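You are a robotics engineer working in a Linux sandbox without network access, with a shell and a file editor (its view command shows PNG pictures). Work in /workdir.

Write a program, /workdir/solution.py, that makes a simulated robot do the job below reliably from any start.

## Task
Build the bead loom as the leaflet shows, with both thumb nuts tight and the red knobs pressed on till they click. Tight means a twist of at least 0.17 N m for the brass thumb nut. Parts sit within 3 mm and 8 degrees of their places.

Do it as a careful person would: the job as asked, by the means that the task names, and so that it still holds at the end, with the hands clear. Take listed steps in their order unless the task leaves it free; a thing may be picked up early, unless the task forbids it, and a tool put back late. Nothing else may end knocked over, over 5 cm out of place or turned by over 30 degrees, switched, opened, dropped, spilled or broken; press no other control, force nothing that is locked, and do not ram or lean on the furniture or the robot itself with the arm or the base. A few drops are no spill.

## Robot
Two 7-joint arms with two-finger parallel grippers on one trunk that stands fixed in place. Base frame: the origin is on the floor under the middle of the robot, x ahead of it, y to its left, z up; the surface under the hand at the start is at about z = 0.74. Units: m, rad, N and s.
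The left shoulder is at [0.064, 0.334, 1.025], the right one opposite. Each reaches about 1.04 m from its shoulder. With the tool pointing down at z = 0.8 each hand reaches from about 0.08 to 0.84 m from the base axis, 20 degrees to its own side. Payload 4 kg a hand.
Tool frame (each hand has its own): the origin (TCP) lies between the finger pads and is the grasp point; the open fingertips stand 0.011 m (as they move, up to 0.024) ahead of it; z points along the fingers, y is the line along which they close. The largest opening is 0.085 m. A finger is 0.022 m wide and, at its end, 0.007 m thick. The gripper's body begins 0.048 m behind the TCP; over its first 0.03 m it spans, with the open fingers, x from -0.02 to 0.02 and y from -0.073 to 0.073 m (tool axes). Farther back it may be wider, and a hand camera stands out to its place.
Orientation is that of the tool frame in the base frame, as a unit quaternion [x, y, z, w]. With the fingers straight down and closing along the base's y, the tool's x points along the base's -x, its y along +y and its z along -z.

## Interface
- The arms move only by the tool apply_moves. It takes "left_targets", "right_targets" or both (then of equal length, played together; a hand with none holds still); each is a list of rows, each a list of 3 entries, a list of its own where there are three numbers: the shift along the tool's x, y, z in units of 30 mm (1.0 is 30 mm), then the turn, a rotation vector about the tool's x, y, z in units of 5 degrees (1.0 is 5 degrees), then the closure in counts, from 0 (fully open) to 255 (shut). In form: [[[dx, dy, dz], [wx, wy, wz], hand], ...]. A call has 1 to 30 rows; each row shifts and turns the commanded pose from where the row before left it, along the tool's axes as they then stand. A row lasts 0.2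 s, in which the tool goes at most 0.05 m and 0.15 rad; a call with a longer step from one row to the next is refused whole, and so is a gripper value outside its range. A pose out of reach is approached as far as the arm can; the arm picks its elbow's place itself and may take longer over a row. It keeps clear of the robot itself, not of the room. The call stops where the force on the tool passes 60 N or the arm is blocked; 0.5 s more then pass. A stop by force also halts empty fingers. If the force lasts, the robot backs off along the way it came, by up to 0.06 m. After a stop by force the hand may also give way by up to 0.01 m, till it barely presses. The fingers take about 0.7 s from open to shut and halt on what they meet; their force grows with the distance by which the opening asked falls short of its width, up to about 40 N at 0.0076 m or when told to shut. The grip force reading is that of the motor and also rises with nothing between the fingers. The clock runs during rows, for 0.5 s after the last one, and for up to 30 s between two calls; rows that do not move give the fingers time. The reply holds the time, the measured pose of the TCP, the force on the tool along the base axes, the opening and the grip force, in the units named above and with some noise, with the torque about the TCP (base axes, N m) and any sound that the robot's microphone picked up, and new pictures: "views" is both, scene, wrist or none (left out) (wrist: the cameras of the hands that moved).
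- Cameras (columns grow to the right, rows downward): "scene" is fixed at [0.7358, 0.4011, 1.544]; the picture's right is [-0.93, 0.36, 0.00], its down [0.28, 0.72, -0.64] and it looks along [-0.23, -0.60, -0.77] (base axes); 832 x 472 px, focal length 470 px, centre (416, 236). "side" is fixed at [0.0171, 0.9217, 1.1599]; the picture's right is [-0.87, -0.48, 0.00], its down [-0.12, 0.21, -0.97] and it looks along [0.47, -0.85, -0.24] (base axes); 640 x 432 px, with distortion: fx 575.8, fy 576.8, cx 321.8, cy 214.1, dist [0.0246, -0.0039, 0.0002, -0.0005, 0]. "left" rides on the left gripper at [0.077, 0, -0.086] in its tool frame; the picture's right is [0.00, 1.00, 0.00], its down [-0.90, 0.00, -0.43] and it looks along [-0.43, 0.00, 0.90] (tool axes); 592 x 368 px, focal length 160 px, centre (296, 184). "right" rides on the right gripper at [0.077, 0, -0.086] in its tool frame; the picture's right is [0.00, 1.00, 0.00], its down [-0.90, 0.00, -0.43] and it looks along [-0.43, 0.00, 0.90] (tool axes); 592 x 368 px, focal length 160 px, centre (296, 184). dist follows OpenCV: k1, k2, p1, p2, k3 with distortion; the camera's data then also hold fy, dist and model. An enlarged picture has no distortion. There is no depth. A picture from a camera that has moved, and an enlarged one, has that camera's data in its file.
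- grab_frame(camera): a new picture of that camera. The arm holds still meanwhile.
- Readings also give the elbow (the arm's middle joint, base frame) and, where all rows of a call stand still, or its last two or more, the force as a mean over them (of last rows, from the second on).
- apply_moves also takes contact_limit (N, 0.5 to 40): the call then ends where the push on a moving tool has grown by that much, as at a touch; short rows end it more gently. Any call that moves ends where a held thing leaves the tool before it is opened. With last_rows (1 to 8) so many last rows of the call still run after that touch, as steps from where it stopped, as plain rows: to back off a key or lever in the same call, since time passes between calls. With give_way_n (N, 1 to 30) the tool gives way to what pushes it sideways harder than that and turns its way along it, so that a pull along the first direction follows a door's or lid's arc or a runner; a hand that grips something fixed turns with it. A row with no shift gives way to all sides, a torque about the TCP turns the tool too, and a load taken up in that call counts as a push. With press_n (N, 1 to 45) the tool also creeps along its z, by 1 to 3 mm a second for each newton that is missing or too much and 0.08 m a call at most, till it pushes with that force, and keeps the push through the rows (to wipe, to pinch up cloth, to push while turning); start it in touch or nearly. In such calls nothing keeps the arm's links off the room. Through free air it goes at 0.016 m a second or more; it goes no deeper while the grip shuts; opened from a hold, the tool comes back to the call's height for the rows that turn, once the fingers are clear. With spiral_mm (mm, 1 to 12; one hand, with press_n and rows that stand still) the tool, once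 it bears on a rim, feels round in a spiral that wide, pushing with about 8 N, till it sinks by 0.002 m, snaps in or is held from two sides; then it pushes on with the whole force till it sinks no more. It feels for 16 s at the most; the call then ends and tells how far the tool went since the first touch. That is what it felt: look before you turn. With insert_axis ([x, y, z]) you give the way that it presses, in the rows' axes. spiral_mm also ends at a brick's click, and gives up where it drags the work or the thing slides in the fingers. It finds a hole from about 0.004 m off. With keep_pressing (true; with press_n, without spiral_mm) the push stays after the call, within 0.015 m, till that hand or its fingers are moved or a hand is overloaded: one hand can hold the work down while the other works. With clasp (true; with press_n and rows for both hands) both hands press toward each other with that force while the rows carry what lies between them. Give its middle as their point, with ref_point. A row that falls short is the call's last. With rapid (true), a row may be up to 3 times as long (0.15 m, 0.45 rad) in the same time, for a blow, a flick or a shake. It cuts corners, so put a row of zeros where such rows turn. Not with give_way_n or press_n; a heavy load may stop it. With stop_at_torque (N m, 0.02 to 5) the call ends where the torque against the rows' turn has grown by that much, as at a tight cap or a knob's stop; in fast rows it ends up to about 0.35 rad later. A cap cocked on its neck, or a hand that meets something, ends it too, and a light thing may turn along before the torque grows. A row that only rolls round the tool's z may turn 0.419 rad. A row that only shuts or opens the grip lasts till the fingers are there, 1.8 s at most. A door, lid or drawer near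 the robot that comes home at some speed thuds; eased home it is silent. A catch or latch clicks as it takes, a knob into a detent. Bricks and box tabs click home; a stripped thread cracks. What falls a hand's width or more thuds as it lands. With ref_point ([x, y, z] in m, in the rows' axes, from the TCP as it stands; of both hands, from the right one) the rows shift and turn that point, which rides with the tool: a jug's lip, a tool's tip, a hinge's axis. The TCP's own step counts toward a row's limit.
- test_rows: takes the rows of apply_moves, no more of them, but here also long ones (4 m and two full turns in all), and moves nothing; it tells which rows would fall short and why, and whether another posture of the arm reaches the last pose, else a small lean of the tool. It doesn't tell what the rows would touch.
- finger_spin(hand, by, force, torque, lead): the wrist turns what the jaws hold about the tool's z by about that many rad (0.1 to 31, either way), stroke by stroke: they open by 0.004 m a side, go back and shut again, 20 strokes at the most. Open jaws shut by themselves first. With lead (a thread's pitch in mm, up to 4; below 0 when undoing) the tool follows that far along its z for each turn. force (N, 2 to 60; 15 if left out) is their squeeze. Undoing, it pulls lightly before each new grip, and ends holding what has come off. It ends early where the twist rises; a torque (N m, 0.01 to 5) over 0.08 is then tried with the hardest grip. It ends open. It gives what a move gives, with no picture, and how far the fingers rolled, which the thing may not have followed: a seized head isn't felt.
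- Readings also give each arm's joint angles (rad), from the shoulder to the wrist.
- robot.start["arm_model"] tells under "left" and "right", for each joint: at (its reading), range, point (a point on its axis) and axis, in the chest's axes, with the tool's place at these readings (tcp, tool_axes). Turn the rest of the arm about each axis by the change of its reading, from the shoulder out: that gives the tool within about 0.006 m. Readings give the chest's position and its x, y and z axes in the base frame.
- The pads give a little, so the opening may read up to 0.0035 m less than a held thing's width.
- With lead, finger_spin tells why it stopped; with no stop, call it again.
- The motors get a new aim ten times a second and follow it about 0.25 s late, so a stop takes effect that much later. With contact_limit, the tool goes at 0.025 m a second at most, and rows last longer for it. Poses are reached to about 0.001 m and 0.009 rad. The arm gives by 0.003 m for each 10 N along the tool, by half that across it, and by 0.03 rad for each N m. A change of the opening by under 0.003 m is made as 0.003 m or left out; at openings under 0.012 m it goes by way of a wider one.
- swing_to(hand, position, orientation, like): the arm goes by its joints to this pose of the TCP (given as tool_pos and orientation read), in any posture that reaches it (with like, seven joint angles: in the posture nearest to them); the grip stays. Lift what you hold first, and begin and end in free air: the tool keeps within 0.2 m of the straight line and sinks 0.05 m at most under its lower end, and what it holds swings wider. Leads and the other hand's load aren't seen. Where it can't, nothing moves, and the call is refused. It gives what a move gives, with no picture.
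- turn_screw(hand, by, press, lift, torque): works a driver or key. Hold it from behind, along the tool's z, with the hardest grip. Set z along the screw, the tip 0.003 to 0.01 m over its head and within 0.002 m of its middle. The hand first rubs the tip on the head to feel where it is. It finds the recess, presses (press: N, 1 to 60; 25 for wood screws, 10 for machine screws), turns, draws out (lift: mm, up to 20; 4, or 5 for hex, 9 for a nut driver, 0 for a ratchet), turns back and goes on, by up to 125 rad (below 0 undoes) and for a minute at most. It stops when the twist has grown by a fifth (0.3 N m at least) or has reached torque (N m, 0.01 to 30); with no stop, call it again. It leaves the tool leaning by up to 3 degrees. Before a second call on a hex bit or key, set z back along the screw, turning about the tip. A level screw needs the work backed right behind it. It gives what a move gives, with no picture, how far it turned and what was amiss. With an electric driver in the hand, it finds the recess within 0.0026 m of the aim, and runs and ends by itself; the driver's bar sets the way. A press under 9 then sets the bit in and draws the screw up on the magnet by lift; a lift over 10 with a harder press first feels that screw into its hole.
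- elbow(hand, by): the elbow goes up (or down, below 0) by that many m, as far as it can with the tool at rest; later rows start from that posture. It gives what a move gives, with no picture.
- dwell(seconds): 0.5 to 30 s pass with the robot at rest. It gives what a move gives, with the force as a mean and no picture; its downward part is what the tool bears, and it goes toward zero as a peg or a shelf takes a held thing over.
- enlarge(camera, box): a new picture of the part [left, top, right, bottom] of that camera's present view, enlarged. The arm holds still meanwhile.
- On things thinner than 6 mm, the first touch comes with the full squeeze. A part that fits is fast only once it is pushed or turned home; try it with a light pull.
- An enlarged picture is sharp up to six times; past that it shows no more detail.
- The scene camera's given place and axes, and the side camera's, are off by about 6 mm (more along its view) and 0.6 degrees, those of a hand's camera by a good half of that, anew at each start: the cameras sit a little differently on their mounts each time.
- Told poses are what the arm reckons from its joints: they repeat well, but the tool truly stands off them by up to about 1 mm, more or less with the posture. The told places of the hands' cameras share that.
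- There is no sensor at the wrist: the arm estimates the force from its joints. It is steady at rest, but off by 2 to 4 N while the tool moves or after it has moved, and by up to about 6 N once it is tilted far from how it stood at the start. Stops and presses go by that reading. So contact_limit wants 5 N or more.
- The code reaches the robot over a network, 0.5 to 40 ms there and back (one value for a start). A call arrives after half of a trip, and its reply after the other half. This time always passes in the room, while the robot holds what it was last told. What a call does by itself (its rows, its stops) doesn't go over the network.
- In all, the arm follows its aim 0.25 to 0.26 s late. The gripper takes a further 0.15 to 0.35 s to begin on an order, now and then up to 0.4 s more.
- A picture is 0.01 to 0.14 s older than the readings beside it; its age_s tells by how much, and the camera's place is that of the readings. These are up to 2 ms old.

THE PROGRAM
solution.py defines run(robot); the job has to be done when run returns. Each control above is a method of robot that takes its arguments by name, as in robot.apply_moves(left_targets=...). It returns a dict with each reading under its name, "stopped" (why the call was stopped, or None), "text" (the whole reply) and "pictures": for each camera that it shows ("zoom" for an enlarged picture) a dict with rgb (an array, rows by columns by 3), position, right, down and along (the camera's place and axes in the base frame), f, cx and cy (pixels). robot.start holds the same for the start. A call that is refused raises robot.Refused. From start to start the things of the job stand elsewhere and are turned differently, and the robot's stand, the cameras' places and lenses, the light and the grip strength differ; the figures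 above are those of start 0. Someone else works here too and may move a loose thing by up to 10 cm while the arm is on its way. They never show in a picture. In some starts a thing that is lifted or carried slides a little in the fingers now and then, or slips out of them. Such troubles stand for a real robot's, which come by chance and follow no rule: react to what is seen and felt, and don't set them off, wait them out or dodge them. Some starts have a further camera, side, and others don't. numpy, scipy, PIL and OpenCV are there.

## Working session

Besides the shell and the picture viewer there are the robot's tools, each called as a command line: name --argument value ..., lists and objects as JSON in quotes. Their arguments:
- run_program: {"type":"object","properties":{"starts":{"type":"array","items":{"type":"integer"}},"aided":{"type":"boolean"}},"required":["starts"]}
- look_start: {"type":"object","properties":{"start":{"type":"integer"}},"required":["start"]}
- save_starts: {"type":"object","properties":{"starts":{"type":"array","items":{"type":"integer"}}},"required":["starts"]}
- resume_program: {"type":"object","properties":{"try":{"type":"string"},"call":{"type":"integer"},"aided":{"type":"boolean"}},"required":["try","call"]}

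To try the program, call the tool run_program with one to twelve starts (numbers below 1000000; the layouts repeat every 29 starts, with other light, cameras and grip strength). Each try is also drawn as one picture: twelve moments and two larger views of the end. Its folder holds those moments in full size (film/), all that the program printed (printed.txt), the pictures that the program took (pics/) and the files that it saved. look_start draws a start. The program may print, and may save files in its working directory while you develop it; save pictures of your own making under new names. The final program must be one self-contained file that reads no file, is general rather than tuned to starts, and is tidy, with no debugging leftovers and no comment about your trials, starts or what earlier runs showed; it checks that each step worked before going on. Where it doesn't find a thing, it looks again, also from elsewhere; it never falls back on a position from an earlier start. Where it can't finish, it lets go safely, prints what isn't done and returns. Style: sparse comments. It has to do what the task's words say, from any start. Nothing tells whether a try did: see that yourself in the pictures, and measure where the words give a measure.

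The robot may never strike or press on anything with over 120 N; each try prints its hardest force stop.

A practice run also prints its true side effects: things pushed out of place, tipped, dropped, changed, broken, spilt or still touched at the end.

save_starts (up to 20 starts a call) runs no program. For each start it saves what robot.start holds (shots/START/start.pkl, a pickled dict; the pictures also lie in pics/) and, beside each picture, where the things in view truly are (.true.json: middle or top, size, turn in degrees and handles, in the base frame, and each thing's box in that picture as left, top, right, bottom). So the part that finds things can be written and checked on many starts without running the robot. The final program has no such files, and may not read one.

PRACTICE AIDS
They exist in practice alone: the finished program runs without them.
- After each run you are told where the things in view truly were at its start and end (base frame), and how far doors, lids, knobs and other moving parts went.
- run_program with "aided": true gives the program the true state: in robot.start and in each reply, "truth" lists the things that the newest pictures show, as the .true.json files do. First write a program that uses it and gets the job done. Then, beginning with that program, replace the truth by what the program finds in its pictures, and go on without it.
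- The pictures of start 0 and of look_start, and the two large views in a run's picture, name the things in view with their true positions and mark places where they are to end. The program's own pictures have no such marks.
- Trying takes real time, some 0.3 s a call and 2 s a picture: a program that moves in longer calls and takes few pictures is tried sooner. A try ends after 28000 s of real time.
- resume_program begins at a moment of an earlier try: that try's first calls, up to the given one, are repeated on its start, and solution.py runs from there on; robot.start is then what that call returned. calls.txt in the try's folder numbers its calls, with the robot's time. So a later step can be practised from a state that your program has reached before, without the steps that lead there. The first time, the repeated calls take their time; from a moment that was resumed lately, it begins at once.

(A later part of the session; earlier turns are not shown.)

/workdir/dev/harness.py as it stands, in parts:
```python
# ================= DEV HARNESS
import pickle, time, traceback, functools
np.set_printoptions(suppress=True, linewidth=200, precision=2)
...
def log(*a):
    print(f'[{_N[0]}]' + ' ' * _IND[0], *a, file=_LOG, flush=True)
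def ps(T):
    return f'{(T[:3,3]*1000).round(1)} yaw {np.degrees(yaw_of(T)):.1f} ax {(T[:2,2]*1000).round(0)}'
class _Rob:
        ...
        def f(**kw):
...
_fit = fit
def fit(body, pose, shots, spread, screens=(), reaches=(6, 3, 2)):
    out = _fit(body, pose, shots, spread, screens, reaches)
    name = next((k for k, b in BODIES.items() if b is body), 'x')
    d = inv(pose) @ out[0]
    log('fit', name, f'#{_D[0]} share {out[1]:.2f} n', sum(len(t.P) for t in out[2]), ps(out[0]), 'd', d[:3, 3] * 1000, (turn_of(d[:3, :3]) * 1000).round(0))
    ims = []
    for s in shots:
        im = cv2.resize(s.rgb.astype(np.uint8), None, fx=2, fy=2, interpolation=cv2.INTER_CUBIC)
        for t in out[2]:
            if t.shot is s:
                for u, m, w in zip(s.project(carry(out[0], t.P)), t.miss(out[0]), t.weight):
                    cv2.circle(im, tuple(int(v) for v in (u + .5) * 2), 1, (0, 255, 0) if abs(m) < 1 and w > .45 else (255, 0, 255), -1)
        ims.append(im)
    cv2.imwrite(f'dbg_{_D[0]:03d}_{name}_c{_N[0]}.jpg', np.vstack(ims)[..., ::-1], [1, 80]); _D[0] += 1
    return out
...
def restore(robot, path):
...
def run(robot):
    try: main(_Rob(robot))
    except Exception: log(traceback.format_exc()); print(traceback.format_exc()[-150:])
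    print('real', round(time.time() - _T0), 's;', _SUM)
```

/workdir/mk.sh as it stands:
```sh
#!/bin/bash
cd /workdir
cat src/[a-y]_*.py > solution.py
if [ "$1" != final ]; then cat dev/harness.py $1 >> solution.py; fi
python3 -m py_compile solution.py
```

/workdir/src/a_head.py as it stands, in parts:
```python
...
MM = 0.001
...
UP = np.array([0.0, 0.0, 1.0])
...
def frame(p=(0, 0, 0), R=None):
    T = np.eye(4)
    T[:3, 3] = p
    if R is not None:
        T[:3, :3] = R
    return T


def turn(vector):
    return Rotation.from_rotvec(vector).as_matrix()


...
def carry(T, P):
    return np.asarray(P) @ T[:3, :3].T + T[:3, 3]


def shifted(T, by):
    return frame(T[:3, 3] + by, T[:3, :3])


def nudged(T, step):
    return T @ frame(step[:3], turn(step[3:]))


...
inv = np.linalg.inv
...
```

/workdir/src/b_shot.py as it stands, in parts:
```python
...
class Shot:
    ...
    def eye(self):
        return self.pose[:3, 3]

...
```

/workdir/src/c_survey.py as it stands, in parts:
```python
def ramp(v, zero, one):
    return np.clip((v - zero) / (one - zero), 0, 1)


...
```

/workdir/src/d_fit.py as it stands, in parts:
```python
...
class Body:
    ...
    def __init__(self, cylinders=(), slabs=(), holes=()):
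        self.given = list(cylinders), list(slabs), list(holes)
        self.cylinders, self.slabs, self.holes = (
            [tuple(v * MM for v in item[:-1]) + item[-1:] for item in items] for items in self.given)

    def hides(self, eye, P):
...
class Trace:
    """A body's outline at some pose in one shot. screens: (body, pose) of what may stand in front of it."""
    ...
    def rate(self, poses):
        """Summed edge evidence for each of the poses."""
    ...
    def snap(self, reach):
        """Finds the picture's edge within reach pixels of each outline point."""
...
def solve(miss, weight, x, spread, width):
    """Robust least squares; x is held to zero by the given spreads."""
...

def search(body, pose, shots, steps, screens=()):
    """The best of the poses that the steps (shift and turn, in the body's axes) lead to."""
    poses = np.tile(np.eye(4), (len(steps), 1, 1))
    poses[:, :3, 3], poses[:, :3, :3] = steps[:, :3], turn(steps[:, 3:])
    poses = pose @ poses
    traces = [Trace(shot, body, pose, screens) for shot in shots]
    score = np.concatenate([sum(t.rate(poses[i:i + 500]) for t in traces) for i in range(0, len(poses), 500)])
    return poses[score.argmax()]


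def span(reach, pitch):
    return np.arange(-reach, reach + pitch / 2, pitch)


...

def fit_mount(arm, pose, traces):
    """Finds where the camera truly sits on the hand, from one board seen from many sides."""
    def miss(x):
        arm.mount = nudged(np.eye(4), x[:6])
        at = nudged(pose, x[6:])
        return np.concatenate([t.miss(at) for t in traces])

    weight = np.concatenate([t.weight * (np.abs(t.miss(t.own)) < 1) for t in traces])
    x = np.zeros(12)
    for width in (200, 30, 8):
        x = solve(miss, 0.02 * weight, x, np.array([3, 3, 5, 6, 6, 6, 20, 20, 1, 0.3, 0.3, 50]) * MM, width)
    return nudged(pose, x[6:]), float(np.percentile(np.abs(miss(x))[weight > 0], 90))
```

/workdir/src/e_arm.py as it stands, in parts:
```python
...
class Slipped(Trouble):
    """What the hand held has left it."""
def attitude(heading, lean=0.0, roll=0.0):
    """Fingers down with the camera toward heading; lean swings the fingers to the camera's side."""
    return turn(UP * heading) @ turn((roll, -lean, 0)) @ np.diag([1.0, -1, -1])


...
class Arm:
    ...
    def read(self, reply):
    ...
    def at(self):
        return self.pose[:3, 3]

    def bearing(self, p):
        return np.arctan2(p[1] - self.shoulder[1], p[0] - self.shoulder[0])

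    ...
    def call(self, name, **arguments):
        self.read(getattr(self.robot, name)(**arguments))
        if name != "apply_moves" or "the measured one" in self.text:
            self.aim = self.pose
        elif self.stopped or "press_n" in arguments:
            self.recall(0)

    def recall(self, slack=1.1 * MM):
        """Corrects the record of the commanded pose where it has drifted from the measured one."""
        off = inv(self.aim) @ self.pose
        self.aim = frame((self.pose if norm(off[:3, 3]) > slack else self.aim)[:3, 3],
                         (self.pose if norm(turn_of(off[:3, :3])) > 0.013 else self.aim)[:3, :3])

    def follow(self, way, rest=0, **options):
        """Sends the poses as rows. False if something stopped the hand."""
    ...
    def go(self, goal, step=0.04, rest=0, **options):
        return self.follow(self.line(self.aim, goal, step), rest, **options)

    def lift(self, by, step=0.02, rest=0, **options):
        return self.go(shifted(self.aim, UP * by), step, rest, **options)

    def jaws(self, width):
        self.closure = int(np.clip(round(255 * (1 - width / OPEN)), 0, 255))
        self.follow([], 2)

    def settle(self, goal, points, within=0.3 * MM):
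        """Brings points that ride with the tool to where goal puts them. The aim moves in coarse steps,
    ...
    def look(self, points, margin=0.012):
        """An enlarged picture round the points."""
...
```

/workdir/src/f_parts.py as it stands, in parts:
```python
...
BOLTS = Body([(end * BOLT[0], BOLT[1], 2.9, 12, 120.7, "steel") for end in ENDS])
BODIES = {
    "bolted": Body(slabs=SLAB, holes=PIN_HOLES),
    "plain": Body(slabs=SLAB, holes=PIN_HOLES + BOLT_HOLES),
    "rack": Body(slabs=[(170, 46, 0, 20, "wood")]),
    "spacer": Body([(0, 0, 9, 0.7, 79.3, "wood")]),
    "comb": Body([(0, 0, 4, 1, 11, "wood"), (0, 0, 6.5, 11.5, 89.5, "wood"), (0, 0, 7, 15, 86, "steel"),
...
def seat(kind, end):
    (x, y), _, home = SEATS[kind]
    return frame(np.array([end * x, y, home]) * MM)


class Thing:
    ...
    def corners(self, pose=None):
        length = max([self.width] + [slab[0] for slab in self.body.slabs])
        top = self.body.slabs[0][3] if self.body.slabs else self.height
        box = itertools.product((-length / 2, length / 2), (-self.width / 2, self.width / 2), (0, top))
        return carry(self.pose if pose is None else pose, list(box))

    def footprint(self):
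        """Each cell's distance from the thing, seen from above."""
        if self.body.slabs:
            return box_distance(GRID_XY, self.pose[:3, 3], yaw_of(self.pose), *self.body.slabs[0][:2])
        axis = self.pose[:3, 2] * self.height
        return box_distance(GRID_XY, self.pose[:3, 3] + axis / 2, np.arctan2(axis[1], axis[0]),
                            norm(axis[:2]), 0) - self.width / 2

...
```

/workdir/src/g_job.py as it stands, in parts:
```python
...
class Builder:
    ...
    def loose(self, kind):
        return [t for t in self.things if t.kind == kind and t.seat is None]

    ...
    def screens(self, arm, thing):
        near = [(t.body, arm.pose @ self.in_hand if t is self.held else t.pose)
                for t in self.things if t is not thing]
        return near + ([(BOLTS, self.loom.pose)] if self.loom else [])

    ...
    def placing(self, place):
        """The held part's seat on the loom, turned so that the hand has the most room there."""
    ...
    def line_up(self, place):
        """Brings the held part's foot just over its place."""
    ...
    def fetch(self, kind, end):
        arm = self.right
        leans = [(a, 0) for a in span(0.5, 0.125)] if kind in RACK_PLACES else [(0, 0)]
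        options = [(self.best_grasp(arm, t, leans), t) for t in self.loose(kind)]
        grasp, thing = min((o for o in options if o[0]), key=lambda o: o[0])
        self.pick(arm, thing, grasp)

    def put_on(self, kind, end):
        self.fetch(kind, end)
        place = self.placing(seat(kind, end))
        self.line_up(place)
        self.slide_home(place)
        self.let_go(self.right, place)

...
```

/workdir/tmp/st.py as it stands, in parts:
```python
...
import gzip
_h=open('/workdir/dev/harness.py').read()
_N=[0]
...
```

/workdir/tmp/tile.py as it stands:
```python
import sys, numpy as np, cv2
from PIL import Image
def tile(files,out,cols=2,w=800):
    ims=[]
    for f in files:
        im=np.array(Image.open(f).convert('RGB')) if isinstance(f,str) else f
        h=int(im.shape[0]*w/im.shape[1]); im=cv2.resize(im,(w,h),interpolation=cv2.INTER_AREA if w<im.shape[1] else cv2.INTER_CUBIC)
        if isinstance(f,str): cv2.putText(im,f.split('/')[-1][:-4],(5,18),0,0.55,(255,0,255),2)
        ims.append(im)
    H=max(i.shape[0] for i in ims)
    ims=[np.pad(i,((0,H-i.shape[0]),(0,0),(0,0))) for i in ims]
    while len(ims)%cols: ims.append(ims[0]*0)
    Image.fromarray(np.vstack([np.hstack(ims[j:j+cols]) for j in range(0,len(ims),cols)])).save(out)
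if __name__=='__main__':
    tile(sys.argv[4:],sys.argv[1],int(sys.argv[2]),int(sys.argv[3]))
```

```bash
cd /workdir && cat runs/015_start23/log.txt | cut -c1-500; diff <(cut -d' ' -f1-4 runs/014_start23/calls.txt) <(cut -d' ' -f1-4 runs/015_start23/calls.txt) | head; sed -n '215,226p' runs/015_start23/calls.txt
```

```text
[260] start [109.2 196.3  -6.9] yaw 13.1 ax [ 30. -57.] [-0.3  1.2 -1.3] [-0.48 -0.03  0.16] 0.0 -0.998
[261]   > apply_moves {} ['stops so far: 1'] t 411.8 [0.646, -0.2348, 0.863] F [-0.2, 1.4, -1.2] T [-0.48, 0.02, 0.17] w 0.0
[261] shift [109.1 195.3  -7.1] yaw 13.1 ax [ 30. -57.] [-0.2  1.4 -1.2] [-0.48  0.02  0.17] 0.0 -0.997
[262]   > apply_moves {} ['stops so far: 1'] t 412.9 [0.6461, -0.2349, 0.8622] F [-1.0, 0.6, -0.1] T [-0.36, -0.12, 0.18] w 0.0
[262] 0 [109.2 195.3  -7.9] yaw 13.1 ax [ 30. -57.] [-1.   0.6 -0.1] [-0.36 -0.12  0.18] 0.0 -0.997
[263]   > apply_moves {} ['stops so far: 1'] t 414.1 [0.646, -0.2346, 0.8612] F [-1.4, 1.4, 0.1] T [-0.5, -0.17, 0.13] w 0.0
[263] 1 [108.9 195.3  -8.9] yaw 13.1 ax [ 30. -57.] [-1.4  1.4  0.1] [-0.5  -0.17  0.13] 0.0 -0.997
[264]   > apply_moves {} ['stops so far: 1'] t 415.2 [0.6459, -0.2348, 0.8598] F [-0.7, 1.0, -0.3] T [-0.41, 0.0, 0.05] w 0.0
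[264] 2 [109.  195.2 -10.3] yaw 13.1 ax [ 30. -57.] [-0.7  1.  -0.3] [-0.41  0.    0.05] 0.0 -0.997
[265]   > apply_moves {} ['stops so far: 1'] t 416.3 [0.6459, -0.2347, 0.8589] F [-0.4, 1.2, -0.8] T [-0.42, 0.0, 0.05] w 0.0
[265] 3 [108.9 195.2 -11.2] yaw 13.1 ax [ 30. -57.] [-0.4  1.2 -0.8] [-0.42  0.    0.05] 0.0 -0.995
[266]   > apply_moves {} ['stops so far: 1'] t 417.4 [0.6459, -0.2346, 0.8577] F [0.2, 1.3, -0.6] T [-0.41, 0.05, 0.09] w 0.0
[266] 4 [108.9 195.2 -12.4] yaw 13.1 ax [ 30. -57.] [ 0.2  1.3 -0.6] [-0.41  0.05  0.09] 0.0 -0.995
[267]   > apply_moves {} ['stops so far: 1'] t 418.5 [0.646, -0.2348, 0.8566] F [0.9, 0.9, 0.7] T [-0.37, 0.13, 0.08] w 0.0
[267] 5 [109.1 195.3 -13.5] yaw 13.1 ax [ 30. -57.] [0.9 0.9 0.7] [-0.37  0.13  0.08] 0.0 -0.995
[268]   > apply_moves {} ['stops so far: 1'] t 419.6 [0.6458, -0.2346, 0.8557] F [-0.1, 1.9, 0.6] T [-0.45, 0.0, 0.07] w 0.0
[268] 6 [108.8 195.1 -14.4] yaw 13.1 ax [ 30. -57.] [-0.1  1.9  0.6] [-0.45  0.    0.07] 0.0 -0.995
[269]   > apply_moves {} ['stops so far: 1'] t 420.8 [0.6457, -0.2348, 0.8546] F [-1.0, 0.5, 0.5] T [-0.23, -0.09, 0.13] w 0.0
[269] 7 [109.  195.  -15.5] yaw 13.1 ax [ 30. -57.] [-1.   0.5  0.5] [-0.23 -0.09  0.13] 0.0 -0.993
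[270]   > apply_moves {} ['stops so far: 1'] t 421.9 [0.646, -0.2349, 0.8536] F [-0.5, 0.3, 0.8] T [-0.18, 0.03, 0.11] w 0.0
[270] 8 [109.2 195.2 -16.5] yaw 13.1 ax [ 30. -57.] [-0.5  0.3  0.8] [-0.18  0.03  0.11] 0.0 -0.993
[271]   > apply_moves {} ['stops so far: 1'] t 423.0 [0.6458, -0.2346, 0.8525] F [-1.1, 0.8, 1.0] T [-0.27, -0.06, 0.11] w 0.0
[271] 9 [108.8 195.1 -17.6] yaw 13.1 ax [ 30. -57.] [-1.1  0.8  1. ] [-0.27 -0.06  0.11] 0.0 -0.993
[273]   > finger_spin {'hand': 'right', 'by': 6.3, 'force': 20, 'torque': 0.3, 'lead': 1.0} ['stops so far: 1', 'fingers rolled: 0.0', 'strokes: 0', 'stopped: the jaws are shut, and hold nothing'] t 425.1 [0.6458, -0.2346, 0.8526] F [-1.1, 0.7, 1.0] T [-0.25, -0.05, 0.11] w 0.0
[273] spin [108.8 195.1 -17.5] yaw 13.1 ax [ 30. -57.] [-1.1  0.7  1. ] [-0.25 -0.05  0.11] 0.0 -0.993
[275]   > finger_spin {'hand': 'right', 'by': 12.6, 'force': 20, 'torque': 0.3, 'lead': 1.5} ['stops so far: 1', 'fingers rolled: 0.0', 'strokes: 0', 'stopped: the jaws are shut, and hold nothing'] t 427.1 [0.6458, -0.2346, 0.8526] F [-1.1, 0.6, 1.0] T [-0.25, -0.05, 0.12] w 0.0
[275] spin [108.8 195.1 -17.5] yaw 13.1 ax [ 30. -57.] [-1.1  0.6  1. ] [-0.25 -0.05  0.12] 0.0 -0.993
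224,260c224,276
< 224 358.7 s apply_moves
< 225 362.1 s apply_moves
< 226 362.1 s enlarge
< 227 362.1 s enlarge
< 228 363.1 s apply_moves
< 229 364.4 s apply_moves
< 230 364.4 s enlarge
< 231 365.4 s apply_moves
< 232 366.3 s apply_moves
215 347.4 s apply_moves
216 347.5 s enlarge
217 349.8 s apply_moves
218 351.8 s apply_moves
219 351.8 s enlarge
220 352.6 s apply_moves
221 354.1 s apply_moves
222 355.0 s apply_moves
223 356.8 s apply_moves
224 359.4 s apply_moves
225 360.5 s apply_moves
226 360.5 s enlarge
```

View /workdir/runs/015_start23/film.png

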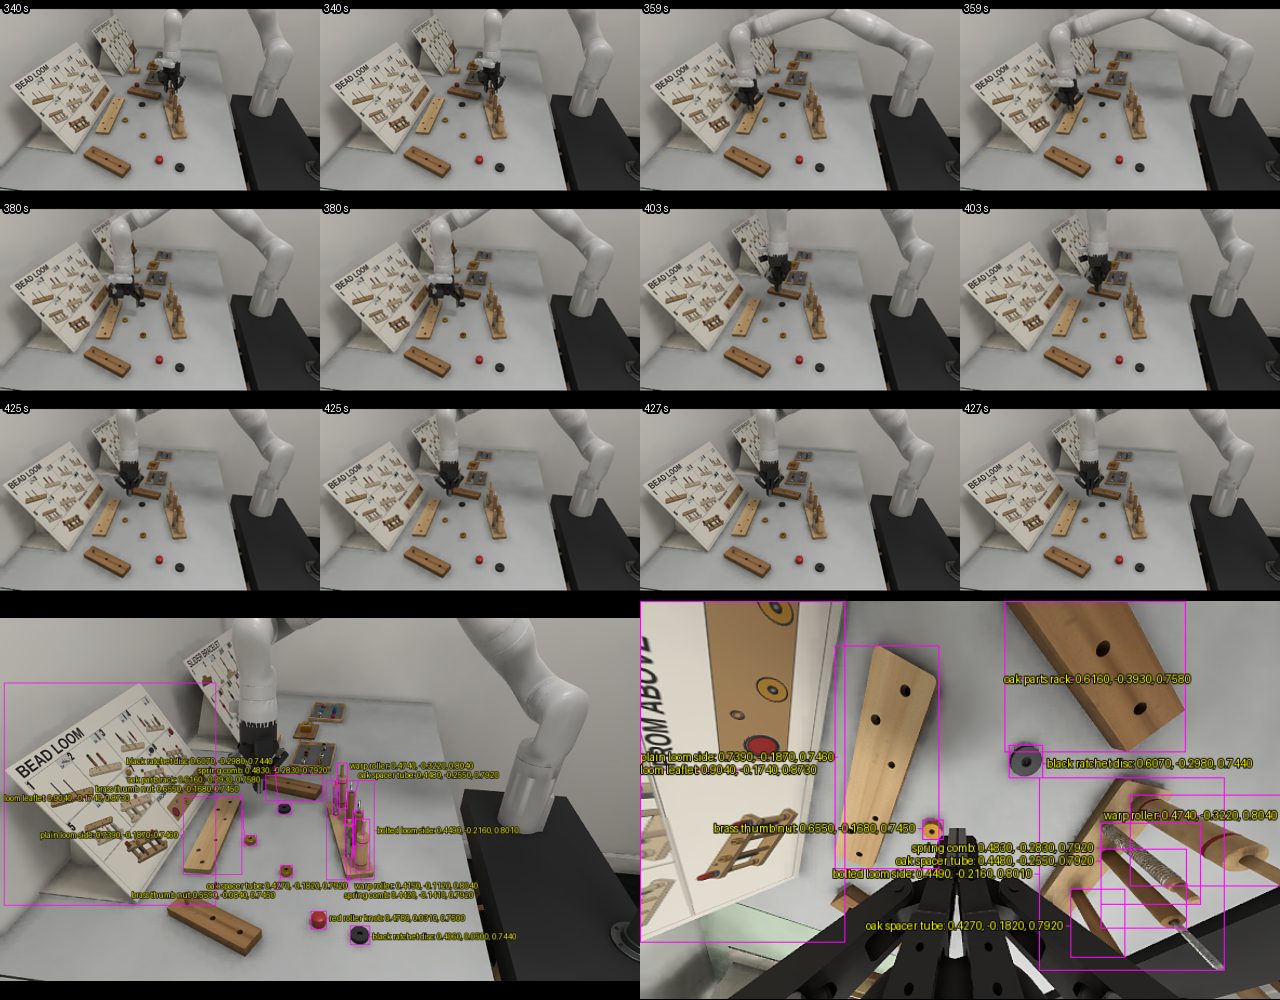

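```bash
cd /workdir
cat > tmp/x1.py <<'E'
def main(robot):
    b = restore(robot, '/workdir/runs/013_start23/state_0213_put_on.pkl')
    arm = b.right
    b.scenery[b.loose('plain')[0].footprint()<0.03]=0
    b.put_on('plain', 1)
    b.fetch('nut', -1)
    place = b.placing(seat('nut', -1))
    def ml(place):
        top = [t for t in b.things if t.kind == 'plain'][0]
        shots = [arm.look(carry(top.pose, list(itertools.product((-.08,0.0), (-0.028, 0.028), (0.012,)))), 0.008)]
        pose, share, _ = fit(top.body, b.loom.pose @ top.seat, shots, (5, 5, 1, 0.2, 0.2, 30), b.screens(arm, top), (10,6,3,2))
        b.loom.pose = pose @ inv(top.seat)
        b.loom.pose = fit(BOLTS, b.loom.pose, shots, (1,1,.1,.1,.1,.1), b.screens(arm, b.loom)[:-1])[0]
    b.measure_loom = ml
    b.line_up(place)
    arm.lift(0.025, rest=2); ml(place)
    goal = shifted(b.loom.pose @ place, UP*0.022) @ inv(b.in_hand)
    arm.settle(goal, carry(b.in_hand, [(0,0,0)]))
    def rep(s): log(s, ps(inv(b.loom.pose @ place) @ arm.pose @ b.in_hand), arm.force, arm.torque, arm.width, arm.roll)
    for i in range(12):
        arm.lift(-0.001, rest=2); rep(i)
        if arm.force[2] > 6: break
    arm.look(b.held.corners(arm.pose @ b.in_hand), .02)
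    arm.call('finger_spin', hand='right', by=6.3, force=20, torque=0.3, lead=1.0); rep('spin')
    arm.look(b.held.corners(arm.pose @ b.in_hand), .02)
    log([t for t in robot.truth if 'nut' in t['name']])
    arm.call('finger_spin', hand='right', by=12.6, force=20, torque=0.3, lead=1.5); rep('spin')
    arm.look(b.held.corners(arm.pose @ b.in_hand), .02)
    log([t for t in robot.truth if 'nut' in t['name']])
E
./mk.sh tmp/x1.py
```

```text
(no output)
```

resume_program --try "013_start23" --call 213 --aided true

```text
start 23: the program ran to its end; ended at 434 s after 76 calls; force stops 0; side effects: loom base is still touched; picture: runs/016_start23/film.png
truly, at the start (base frame, m): bolted loom side middle [0.448, -0.215, 0.801], turned -74.0 degrees; plain loom side middle [0.725, -0.202, 0.746], turned -88.0 degrees; oak spacer tube middle [0.708, 0.041, 0.8], turned -112.0 degrees; spring comb middle [0.654, 0.063, 0.8], turned -112.0 degrees; warp roller middle [0.601, 0.085, 0.812], turned -112.0 degrees; black ratchet disc middle [0.406, 0.05, 0.744], turned 25.0 degrees; oak spacer tube middle [0.673, -0.407, 0.8], turned -104.0 degrees; spring comb middle [0.616, -0.393, 0.8], turned -104.0 degrees; warp roller middle [0.56, -0.379, 0.812], turned -104.0 degrees; black ratchet disc middle [0.607, -0.298, 0.744], turned -56.0 degrees; brass thumb nut middle [0.559, -0.084, 0.745], turned -50.0 degrees; red roller knob middle [0.478, 0.031, 0.75], turned 179.0 degrees; brass thumb nut middle [0.655, -0.168, 0.745], turned -55.0 degrees; red roller knob middle [0.673, -0.473, 0.75], turned -56.0 degrees; oak parts rack middle [0.616, -0.393, 0.758], turned -104.0 degrees; gold barrel bead middle [0.554, -0.536, 0.749], turned -110.0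 degrees
truly, at the end (base frame, m): bolted loom side middle [0.449, -0.216, 0.801], turned -74.0 degrees; plain loom side middle [0.45, -0.216, 0.838], turned -74.0 degrees; oak spacer tube middle [0.448, -0.256, 0.792], turned -116.0 degrees; spring comb middle [0.483, -0.283, 0.792], turned -145.0 degrees; warp roller middle [0.415, -0.112, 0.804], turned 114.0 degrees; black ratchet disc middle [0.406, 0.05, 0.744], turned 25.0 degrees; oak spacer tube middle [0.427, -0.182, 0.792], turned -108.0 degrees; spring comb middle [0.443, -0.141, 0.792], turned -47.0 degrees; warp roller middle [0.474, -0.323, 0.804], turned -27.0 degrees; black ratchet disc middle [0.607, -0.298, 0.744], turned -56.0 degrees; brass thumb nut middle [0.559, -0.082, 0.745], turned -46.0 degrees; red roller knob middle [0.478, 0.031, 0.75], turned 179.0 degrees; brass thumb nut middle [0.655, -0.168, 0.745], turned -55.0 degrees; red roller knob middle [0.673, -0.473, 0.75], turned -56.0 degrees; oak parts rack middle [0.616, -0.393, 0.758], turned -103.0 degrees; white pot lid middle [0.397, 0.445, 0.745], turned -90.0 degrees
real 87 s; []
```

```bash
cd /workdir && grep -v '^ ' runs/016_start23/log.txt | grep -v 'best_grasp\|inspect\|-> True'| sed -n '20,42p' | cut -c1-400
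```

```text
[240]    miss [[0.73, 0.21, 0.39], [-0.08, -0.03, 0.1]] rot [ 2. -2. -4.] F [-1.8  0.9  0. ]
[240]  slide_home [ 0.  0. 92.] yaw 0.0 ax [0. 0.]
[242]     > apply_moves {'contact_limit': 18} [] t 380.4 [0.4497, -0.2153, 0.8568] F [-2.3, 2.8, 0.4] T [-0.76, -0.28, 0.09] w 0.0559
[243]     > apply_moves {'contact_limit': 18} [] t 382.3 [0.4503, -0.2153, 0.8534] F [-1.5, 1.7, 2.7] T [-0.5, -0.23, 0.06] w 0.0559
[243]   -> (0.000457,2.7)
[243]  let_go right [ 0.  0. 92.] yaw 0.0 ax [0. 0.]
[245] fetch nut -1
[245]   -> (0.801,0.3491,0,0)
[245]   -> (0.8006,0.5236,0,0)
[245]  pick right nut[560. -83. 740.] (0.8006,0.5236,0,0)
[248]    fit nut #4 share 0.73 n 79 [560.1 -83.4 739.9] yaw -0.0 ax [0. 0.] d [ 0.25 -0.04 -0.08] [-0.  0.  0.]
[251]    fit nut #5 share 0.84 n 85 [560.  -83.2 740. ] yaw -0.0 ax [0. 0.] d [ 0.11 -0.27  0.04] [-0.  0. -0.]
[253]     > apply_moves {'contact_limit': 10} [] t 397.1 [0.56, -0.0827, 0.766] F [-0.6, 1.2, 1.1] T [-0.47, -0.01, 0.06] w 0.0352
[253]   settle [560.  -83.2 766.1] yaw 30.0 ax [0. 0.] .. 0.0005
[255]    miss [[-0.14, -0.51, -0.34]] rot [ 0.  0. -7.] F [-0.2  0.8  1.3]
[257]     > apply_moves {} ['stopped in row 5 (right hand): the held thing left the tool; the commanded pose is now the measured one'] t 401.6 [0.5603, -0.0827, 0.7868] F [-0.2, 1.9, -1.6] T [-0.55, 0.17, 0.01] w 0.0
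[257]   in_hand [-0.3  0.4 26.4] yaw 29.9 ax [ 0. -0.] w 0.0
[257] placing [-38. -12. 104.] yaw 0.0 ax [0. 0.]
[257]  -> [-38. -12. 104.] yaw 100.0 ax [0. 0.]
[257] line_up [-38. -12. 104.] yaw 100.0 ax [0. 0.]
[259]  fit plain #6 share 0.76 n 195 [ 451.5 -216.   831.3] yaw -73.8 ax [0. 0.] d [ 1.02  1.24 -0.14] [-0.  0.  2.]
[259]  fit x #7 share 0.67 n 27 [ 450.7 -214.7  739.3] yaw -73.8 ax [0. 0.] d [-1.51 -0.32 -0.  ] [ 0. -0. -0.]
[261]  measure_held
```

```bash
cd /workdir
python3 - <<'E'
s=open('src/e_arm.py').read()
s=s.replace('''            self.recall(0)
''','''            self.recall(0)
        if self.stopped and "left the tool" in self.stopped:
            raise Slipped("it slipped out of the fingers")
''')
open('src/e_arm.py','w').write(s)
s=open('tmp/x1.py').read()
s=s.replace("    b.put_on('plain', 1)\n    b.fetch('nut', -1)\n","""    for f,a in ((b.put_on,('plain',1)),(b.fetch,('nut',-1))):
        for _ in range(3):
            try: f(*a); break
            except Slipped: b.held=None; arm.lift(0.05)
""")
open('tmp/x1.py','w').write(s)
E
./mk.sh tmp/x1.py
```

```text
(no output)
```

resume_program --try "013_start23" --call 213 --aided true

```text
start 23: the program ran to its end; ended at 511 s after 71 calls; force stops 0; side effects: none; picture: runs/017_start23/film.png
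truly, at the start (base frame, m): bolted loom side middle [0.448, -0.215, 0.801], turned -74.0 degrees; plain loom side middle [0.725, -0.202, 0.746], turned -88.0 degrees; oak spacer tube middle [0.708, 0.041, 0.8], turned -112.0 degrees; spring comb middle [0.654, 0.063, 0.8], turned -112.0 degrees; warp roller middle [0.601, 0.085, 0.812], turned -112.0 degrees; black ratchet disc middle [0.406, 0.05, 0.744], turned 25.0 degrees; oak spacer tube middle [0.673, -0.407, 0.8], turned -104.0 degrees; spring comb middle [0.616, -0.393, 0.8], turned -104.0 degrees; warp roller middle [0.56, -0.379, 0.812], turned -104.0 degrees; black ratchet disc middle [0.607, -0.298, 0.744], turned -56.0 degrees; brass thumb nut middle [0.559, -0.084, 0.745], turned -50.0 degrees; red roller knob middle [0.478, 0.031, 0.75], turned 179.0 degrees; brass thumb nut middle [0.655, -0.168, 0.745], turned -55.0 degrees; red roller knob middle [0.673, -0.473, 0.75], turned -56.0 degrees; oak parts rack middle [0.616, -0.393, 0.758], turned -104.0 degrees; gold barrel bead middle [0.554, -0.536, 0.749], turned -110.0 degrees
truly, at the end (base frame, m): bolted loom side middle [0.447, -0.217, 0.801], turned -78.0 degrees; plain loom side middle [0.448, -0.217, 0.838], turned -78.0 degrees; oak spacer tube middle [0.444, -0.257, 0.792], turned -120.0 degrees; spring comb middle [0.476, -0.287, 0.792], turned -149.0 degrees; warp roller middle [0.42, -0.111, 0.804], turned 111.0 degrees; black ratchet disc middle [0.406, 0.05, 0.744], turned 25.0 degrees; oak spacer tube middle [0.428, -0.182, 0.792], turned -112.0 degrees; spring comb middle [0.446, -0.142, 0.792], turned -52.0 degrees; warp roller middle [0.465, -0.325, 0.804], turned -31.0 degrees; black ratchet disc middle [0.607, -0.298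, 0.744], turned -56.0 degrees; brass thumb nut middle [0.428, -0.182, 0.853], turned -2.0 degrees; red roller knob middle [0.478, 0.031, 0.75], turned 179.0 degrees; brass thumb nut middle [0.655, -0.168, 0.745], turned -55.0 degrees; red roller knob middle [0.673, -0.473, 0.75], turned -56.0 degrees; oak parts rack middle [0.616, -0.393, 0.758], turned -103.0 degrees; white pot lid middle [0.397, 0.445, 0.745], turned -90.0 degrees
real 190 s; []
```

```bash
cd /workdir && grep -v '^ ' runs/017_start23/log.txt | tail -n 22 | cut -c1-600; cd runs/017_start23/pics; python3 /workdir/tmp/tile.py /workdir/tmp/t.png 3 592 $(ls *zoom.png | tail -3)
```

```text
[265] fit plain #9 share 0.78 n 142 [ 452.  -214.6  831.7] yaw -73.8 ax [0. 0.] d [1.05 1.43 0.81] [-0.  0. -0.]
[265] fit x #10 share 0.95 n 39 [ 450.9 -214.1  739.7] yaw -73.8 ax [0. 0.] d [-0.8  -0.91  0.  ] [ 0. -0.  0.]
[265] settle [ 429.3 -180.8  891.9] yaw 76.2 ax [-7.  4.] ..
[267]  miss [[-0.15, -0.2, -0.79]] rot [-6. -6.  0.] F [-2.5  2.1  0.5]
[268] 0 [-0.2  0.1 21.9] yaw 0.3 ax [-2. -4.] [-2.6  1.3 -0.8] [-0.4  -0.39  0.01] 0.0245 0.848
[269] 1 [ 0.1  0.4 21. ] yaw 0.3 ax [-2. -4.] [-1.9  0.1  0.4] [-0.19 -0.28  0.  ] 0.0245 0.848
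[270] 2 [-0.3  0.3 19.8] yaw 0.3 ax [-2. -4.] [-2.3  0.7  0. ] [-0.29 -0.24 -0.01] 0.0245 0.846
[271] 3 [-0.1  0.4 18.6] yaw 0.3 ax [-2. -4.] [-0.5  1.  -0.6] [-0.41 -0.02  0.06] 0.0245 0.846
[272] 4 [-0.1  0.7 17.6] yaw 0.3 ax [-2. -4.] [ 0.3  1.5 -0.1] [-0.52  0.07  0.09] 0.0245 0.846
[273] 5 [-0.1  0.3 16.5] yaw 0.3 ax [-2. -4.] [-0.4  2.2  0. ] [-0.57  0.06  0.07] 0.0245 0.845
[274] 6 [-0.2  0.1 15.4] yaw 0.3 ax [-2. -4.] [-1.1  0.8  1. ] [-0.39 -0.01  0.07] 0.0245 0.845
[275] 7 [-0.2  0.3 14.2] yaw 0.3 ax [-2. -4.] [-0.2  1.5  1. ] [-0.51  0.11  0.07] 0.0245 0.845
[276] 8 [-0.   0.2 14.4] yaw 0.3 ax [-2. -4.] [-0.1  1.4  1. ] [-0.48  0.16  0.09] 0.0245 0.845
[277] 9 [-0.1  0.1 12.9] yaw 0.3 ax [-2. -4.] [-0.6  1.8  0. ] [-0.64  0.08  0.17] 0.0245 0.843
[278] 10 [-0.1  0.3 11.6] yaw 0.3 ax [-2. -4.] [-0.3  1.5  0.4] [-0.57  0.15  0.19] 0.0245 0.843
[279] 11 [-0.2  0.  10.5] yaw 0.3 ax [-2. -4.] [-0.4  1.6 -0.6] [-0.63  0.12  0.19] 0.0245 0.843
[281]   > finger_spin {'hand': 'right', 'by': 6.3, 'force': 20, 'torque': 0.3, 'lead': 1.0} ['fingers rolled: 6.301', 'strokes: 3'] t 451.6 [0.4287, -0.1808, 0.8799] F [-0.2, 0.9, 0.2] T [-0.3, 0.07, 0.02] w 0.0372
[281] spin [ 0.6  0.1 10. ] yaw 179.7 ax [ -6. -20.] [-0.2  0.9  0.2] [-0.3   0.07  0.02] 0.0372 -1.745
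[282] [{'name': 'brass thumb nut', 'centre': [0.427, -0.181, 0.855], 'size': [0.025, 0.025, 0.011], 'yaw': 0.0, 'tilt': 0, 'foot_top_z': [0.85, 0.861]}, {'name': 'brass thumb nut', 'centre': [0.655, -0.168, 0.745], 'size': [0.025, 0.025, 0.011], 'yaw': -55.0, 'tilt': 0, 'foot_top_z': [0.74, 0.751]}]
[283]   > finger_spin {'hand': 'right', 'by': 12.6, 'force': 20, 'torque': 0.3, 'lead': 1.5} ['fingers rolled: 12.601', 'strokes: 6'] t 511.1 [0.4296, -0.182, 0.8772] F [-0.6, 0.2, 1.8] T [-0.17, -0.01, -0.15] w 0.0372
[283] spin [-0.3 -0.7  7.3] yaw 177.1 ax [ -9. -34.] [-0.6  0.2  1.8] [-0.17 -0.01 -0.15] 0.0372 -1.868
[284] [{'name': 'brass thumb nut', 'centre': [0.428, -0.182, 0.853], 'size': [0.025, 0.025, 0.011], 'yaw': -2.0, 'tilt': 0, 'foot_top_z': [0.848, 0.859]}, {'name': 'brass thumb nut', 'centre': [0.655, -0.168, 0.745], 'size': [0.025, 0.025, 0.011], 'yaw': -55.0, 'tilt': 0, 'foot_top_z': [0.74, 0.751]}]
```

View /workdir/tmp/t.png

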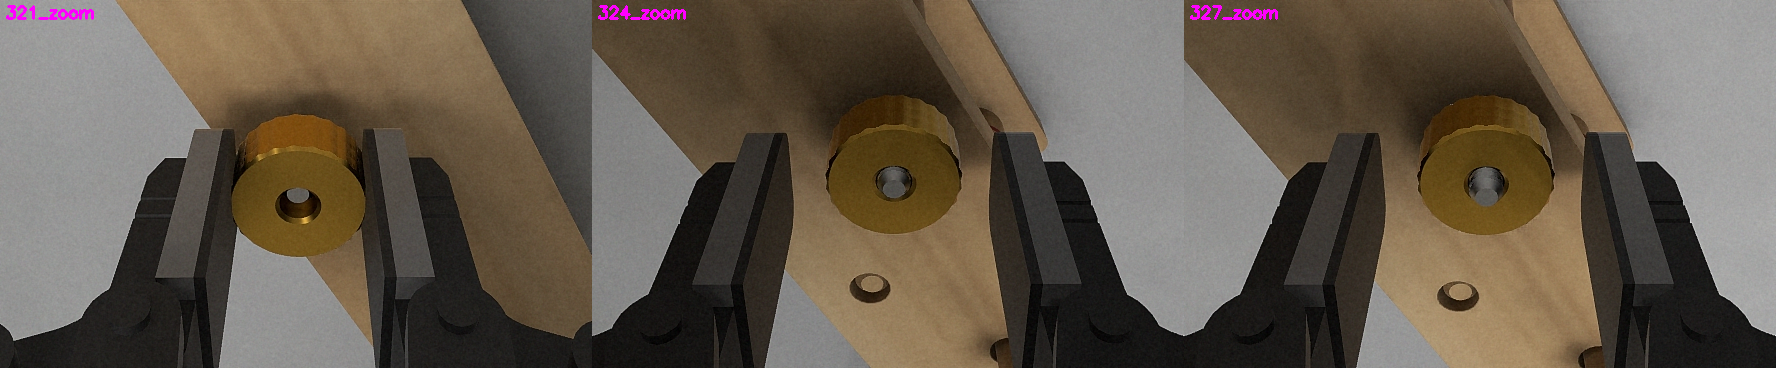

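```bash
cd /workdir
ls runs/017_start23/*.pkl; cat > tmp/x1.py <<'E'
def main(robot):
    import glob
    b = restore(robot, sorted(glob.glob('/workdir/runs/017_start23/state_*line_up.pkl'))[-1]); _N[0]=284
    arm = b.right; arm.read(robot.start); arm.aim = arm.pose; arm.closure = 144
    place = seat('nut', -1)
    def rep(s): log(s, ps(arm.pose), 'aim', ps(arm.aim), arm.force, arm.torque, arm.width, arm.roll)
    def tr():
        arm.look(b.held.corners(arm.pose @ b.in_hand), .03)
        log([(t['name'][:7],t['centre'],t['yaw']) for t in robot.truth if 'nut' in t['name'] or 'plain' in t['name']])
    rep('start'); tr()
    p = arm.at.copy(); p[2] = .8485+.0263
    h0 = arm.bearing(p) + 2.35
    def roll(angle, step, dz=0, **o):
        n = int(abs(angle)/step)+1
        rows = [[[0,0,round(dz/n,4)/0.03],[0,0,np.degrees(round(angle/n,3))/5],arm.closure]]*n
        arm.aim = nudged(arm.aim, np.array([0,0,round(dz/n,4)*n,0,0,round(angle/n,3)*n]))
        arm.call('apply_moves', right_targets=rows, **o)
    arm.go(frame(p, attitude(h0)), rest=1); rep('home')
    for k in range(9):
        arm.jaws(0); rep('shut'); z0 = arm.at[2]
        arm.lift(-0.004, rest=2); rep('press')
        for part in range(1 if k < 3 else 3):
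            if k < 3: roll(4.7, 0.4, 0.0012, stop_at_torque=0.25)
            else: roll(4.7/3, 0.1, 0, stop_at_torque=0.25)
            rep('turned')
            if arm.stopped: break
        if arm.stopped: break
        p[2] += arm.at[2]-z0
        arm.go(frame(p, arm.aim[:3,:3])); arm.jaws(0.034); rep('open')
        roll(-4.7, 0.4); arm.go(frame(p, attitude(h0))); rep('back')
        if k%2: tr()
    arm.follow([], 3); rep('rest')
    for i in range(8):
        roll(0.02, 0.1); arm.follow([], 2); rep('more')
        if abs(arm.torque[2]) > 0.6: break
    arm.jaws(0.034); rep('open'); tr()
E
./mk.sh tmp/x1.py
```

```text
runs/017_start23/state_0237_line_up.pkl
runs/017_start23/state_0242_put_on.pkl
runs/017_start23/state_0263_line_up.pkl
```

resume_program --try "017_start23" --call 284 --aided true

```text
start 23: the program ran to its end; ended at 460 s after 24 calls; force stops 0; side effects: none; picture: runs/018_start23/film.png
truly, at the start (base frame, m): bolted loom side middle [0.448, -0.215, 0.801], turned -74.0 degrees; plain loom side middle [0.725, -0.202, 0.746], turned -88.0 degrees; oak spacer tube middle [0.708, 0.041, 0.8], turned -112.0 degrees; spring comb middle [0.654, 0.063, 0.8], turned -112.0 degrees; warp roller middle [0.601, 0.085, 0.812], turned -112.0 degrees; black ratchet disc middle [0.406, 0.05, 0.744], turned 25.0 degrees; oak spacer tube middle [0.673, -0.407, 0.8], turned -104.0 degrees; spring comb middle [0.616, -0.393, 0.8], turned -104.0 degrees; warp roller middle [0.56, -0.379, 0.812], turned -104.0 degrees; black ratchet disc middle [0.607, -0.298, 0.744], turned -56.0 degrees; brass thumb nut middle [0.559, -0.084, 0.745], turned -50.0 degrees; red roller knob middle [0.478, 0.031, 0.75], turned 179.0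 degrees; brass thumb nut middle [0.655, -0.168, 0.745], turned -55.0 degrees; red roller knob middle [0.673, -0.473, 0.75], turned -56.0 degrees; oak parts rack middle [0.616, -0.393, 0.758], turned -104.0 degrees; gold barrel bead middle [0.554, -0.536, 0.749], turned -110.0 degrees
truly, at the end (base frame, m): 
real 89 s; []
```

```bash
cd /workdir && head -8 runs/018_start23/log.txt | cut -c1-400;  diff <(cut -d' ' -f1-4 runs/017_start23/calls.txt) <(cut -d' ' -f1-4 runs/018_start23/calls.txt) | head -3; sed -n '218,226p' runs/018_start23/calls.txt;  sed -n '218,226p' runs/017_start23/calls.txt; head -12 runs/017_start23/log.txt | cut -c1-200
```

```text
[284] start [564.5 -81.  813.6] yaw 19.8 ax [-2. 10.] aim [564.5 -81.  813.6] yaw 19.8 ax [-2. 10.] [0.1 0.8 0.8] [-0.33  0.28  0.03] 0.0 -0.045
[285] []
[286] home [564.5 -80.6 875.2] yaw 160.7 ax [2. 2.] aim [564.5 -81.  874.8] yaw 160.9 ax [ 0. -0.] [-0.1  0.  -1.6] [-0.16  0.13 -0.08] 0.0367 2.032
[287] shut [564.5 -80.5 875.2] yaw 160.7 ax [2. 2.] aim [564.5 -81.  874.8] yaw 160.9 ax [ 0. -0.] [-0.1  0.2 -1.6] [-0.19  0.11 -0.06] 0.0 2.032
[288] press [564.5 -80.5 871. ] yaw 160.7 ax [2. 2.] aim [564.5 -81.  870.8] yaw 160.9 ax [ 0. -0.] [ 0.8  2.2 -0.4] [-0.5   0.22 -0.01] 0.0 2.03
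[289]   > apply_moves {'stop_at_torque': 0.25} ['stopped in row 12 (right hand): the torque grew by the amount asked; the commanded pose is now the measured one'] t 444.6 [0.5645, -0.0799, 0.8703] F [-1.7, 0.6, 0.4] T [-0.19, -0.15, 0.12] w 0.0
[289] turned [564.5 -79.9 870.3] yaw -102.2 ax [ 3. -0.] aim [564.5 -79.9 870.3] yaw -102.2 ax [ 3. -0.] [-1.7  0.6  0.4] [-0.19 -0.15  0.12] 0.0 -1.658
[290] rest [564.8 -79.9 870.5] yaw -102.2 ax [ 3. -0.] aim [564.5 -79.9 870.3] yaw -102.2 ax [ 3. -0.] [-1.   0.   0.5] [-0.07 -0.05  0.09] 0.0 -1.658
254,284c254,308
< 254 403.7 s apply_moves
< 255 403.7 s enlarge
218 351.9 s apply_moves
219 351.9 s enlarge
220 352.7 s apply_moves
221 354.2 s apply_moves
222 355.2 s apply_moves
223 356.1 s apply_moves
224 357.0 s apply_moves
225 357.9 s apply_moves
226 359.7 s apply_moves
218 351.9 s apply_moves
219 351.9 s enlarge
220 352.7 s apply_moves
221 354.2 s apply_moves
222 355.2 s apply_moves
223 356.1 s apply_moves
224 357.0 s apply_moves
225 357.9 s apply_moves
226 359.7 s apply_moves
[213] put_on plain 1
[213]  fetch plain 1
[213]   best_grasp right plain[ 722. -200.  740.] ((0,0))
[213]    -> (8.297,1.601,0,0)
[213]   pick right plain[ 722. -200.  740.] (8.297,1.601,0,0)
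[215]    inspect right plain[ 722. -200.  740.] 10
[216]     fit plain #0 share 1.00 n 458 [ 726.4 -202.   739.9] yaw -88.2 ax [-0. -0.] d [-0.37 -0.27 -0.13] [0. 0. 1.]
[216]     -> True
[218]    inspect right plain[ 726. -202.  740.] 3
[219]     fit plain #1 share 0.94 n 408 [ 725.7 -201.7  739.8] yaw -88.2 ax [-0. -0.] d [-0.18  0.19 -0.04] [ 0. -0.  2.]
[219]     -> True
[221]      > apply_moves {'contact_limit': 10} [] t 354.2 [0.7254, -0.2009, 0.761] F [-0.5, 1.9, 0.1] T [-0.37, 0.13, 0.15] w 0.066
```

```bash
cd /workdir
python3 - <<'E'
s=open('src/d_fit.py').read()
a=s.index('def search('); b=s.index('def span(')
s=s[:a]+'''def search(body, pose, shots, steps, screens=(), about=None):
    """The best of the poses that the steps lead to: shifts and turns in the frame about, else in the body's."""
    about = pose if about is None else about
    poses = np.tile(np.eye(4), (len(steps), 1, 1))
    poses[:, :3, 3], poses[:, :3, :3] = steps[:, :3], turn(steps[:, 3:])
    poses = about @ poses @ inv(about) @ pose
    traces = [Trace(shot, body, pose, screens) for shot in shots]
    score = np.concatenate([sum(t.rate(poses[i:i + 500]) for t in traces) for i in range(0, len(poses), 500)])
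    return poses[score.argmax()] if score.any() else pose


'''+s[b:]
a=s.index('def fit('); b=s.index('def fit_mount')
s=s[:a]+'''def fit(body, pose, shots, spread, screens=(), about=None, reaches=(6, 3, 2)):
    """Draws the body's outline onto the edges. Gives the pose, the share of the outline found, the traces."""
    about = pose if about is None else about
    x, spread, rest = np.zeros(6), np.asarray(spread) * MM, inv(about) @ pose
    for reach in reaches:
        traces = [Trace(shot, body, nudged(about, x) @ rest, screens) for shot in shots]
        traces = [t.snap(reach) for t in traces if len(t.P) > 8]
        if not traces:
            return pose, 0.0, []

        def miss(step):
            at = nudged(about, step) @ rest
            return np.concatenate([t.miss(at) for t in traces])

        weight = np.concatenate([t.weight for t in traces])
        x = solve(miss, weight, x, spread, 1.2 * reach)
    return nudged(about, x) @ rest, float(np.mean((np.abs(miss(x)) < 1) * ramp(weight, 0.35, 0.55))), traces


'''+s[b:]
s=s.replace('''        self.given = list(cylinders), list(slabs), list(holes)
        self.cylinders, self.slabs, self.holes = (
            [tuple(v * MM for v in item[:-1]) + item[-1:] for item in items] for items in self.given)
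''','''        self.cylinders, self.slabs, self.holes = (
            [tuple(v * MM for v in item[:-1]) + item[-1:] for item in items] for items in (cylinders, slabs, holes))
''')
open('src/d_fit.py','w').write(s)
s=open('dev/harness.py').read()
s=s.replace('''def fit(body, pose, shots, spread, screens=(), reaches=(6, 3, 2)):
    out = _fit(body, pose, shots, spread, screens, reaches)''','''def fit(body, pose, shots, spread, screens=(), about=None, reaches=(6, 3, 2)):
    out = _fit(body, pose, shots, spread, screens, about, reaches)
    _FITS.append(dict(n=_D[0], call=_N[0], kind=next((k for k, b in BODIES.items() if b is body), 'x'), start=pose, pose=out[0], share=out[1], by=sys._getframe(1).f_code.co_name,
                      shots=[dict(f=s.f, centre=s.centre, told=s.told, tool=s.tool, width=s.width, mount=s.arm.mount, white=s.arm.white, jpg=cv2.imencode('.jpg', s.rgb.astype(np.uint8), [1, 97, cv2.IMWRITE_JPEG_SAMPLING_FACTOR, cv2.IMWRITE_JPEG_SAMPLING_FACTOR_444])[1]) for s in shots]))''')
s=s.replace("import pickle, time, traceback, functools","import pickle, time, traceback, functools, sys\n_FITS = []")
s=s.replace("    print('real'","    pickle.dump(_FITS, open('fits.pkl', 'wb'))\n    print('real'")
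open('dev/harness.py','w').write(s)
E
cd runs; python3 ../tmp/tile.py /workdir/tmp/t.png 2 900 009_start23/dbg_009* 009_start23/dbg_010* 009_start23/dbg_012* 009_start23/dbg_016*; du -sh /workdir/runs; df -h /workdir | tail -1
```

```text
316M	/workdir/runs
/dev/vda        252G  1.9G   80G   3% /
```

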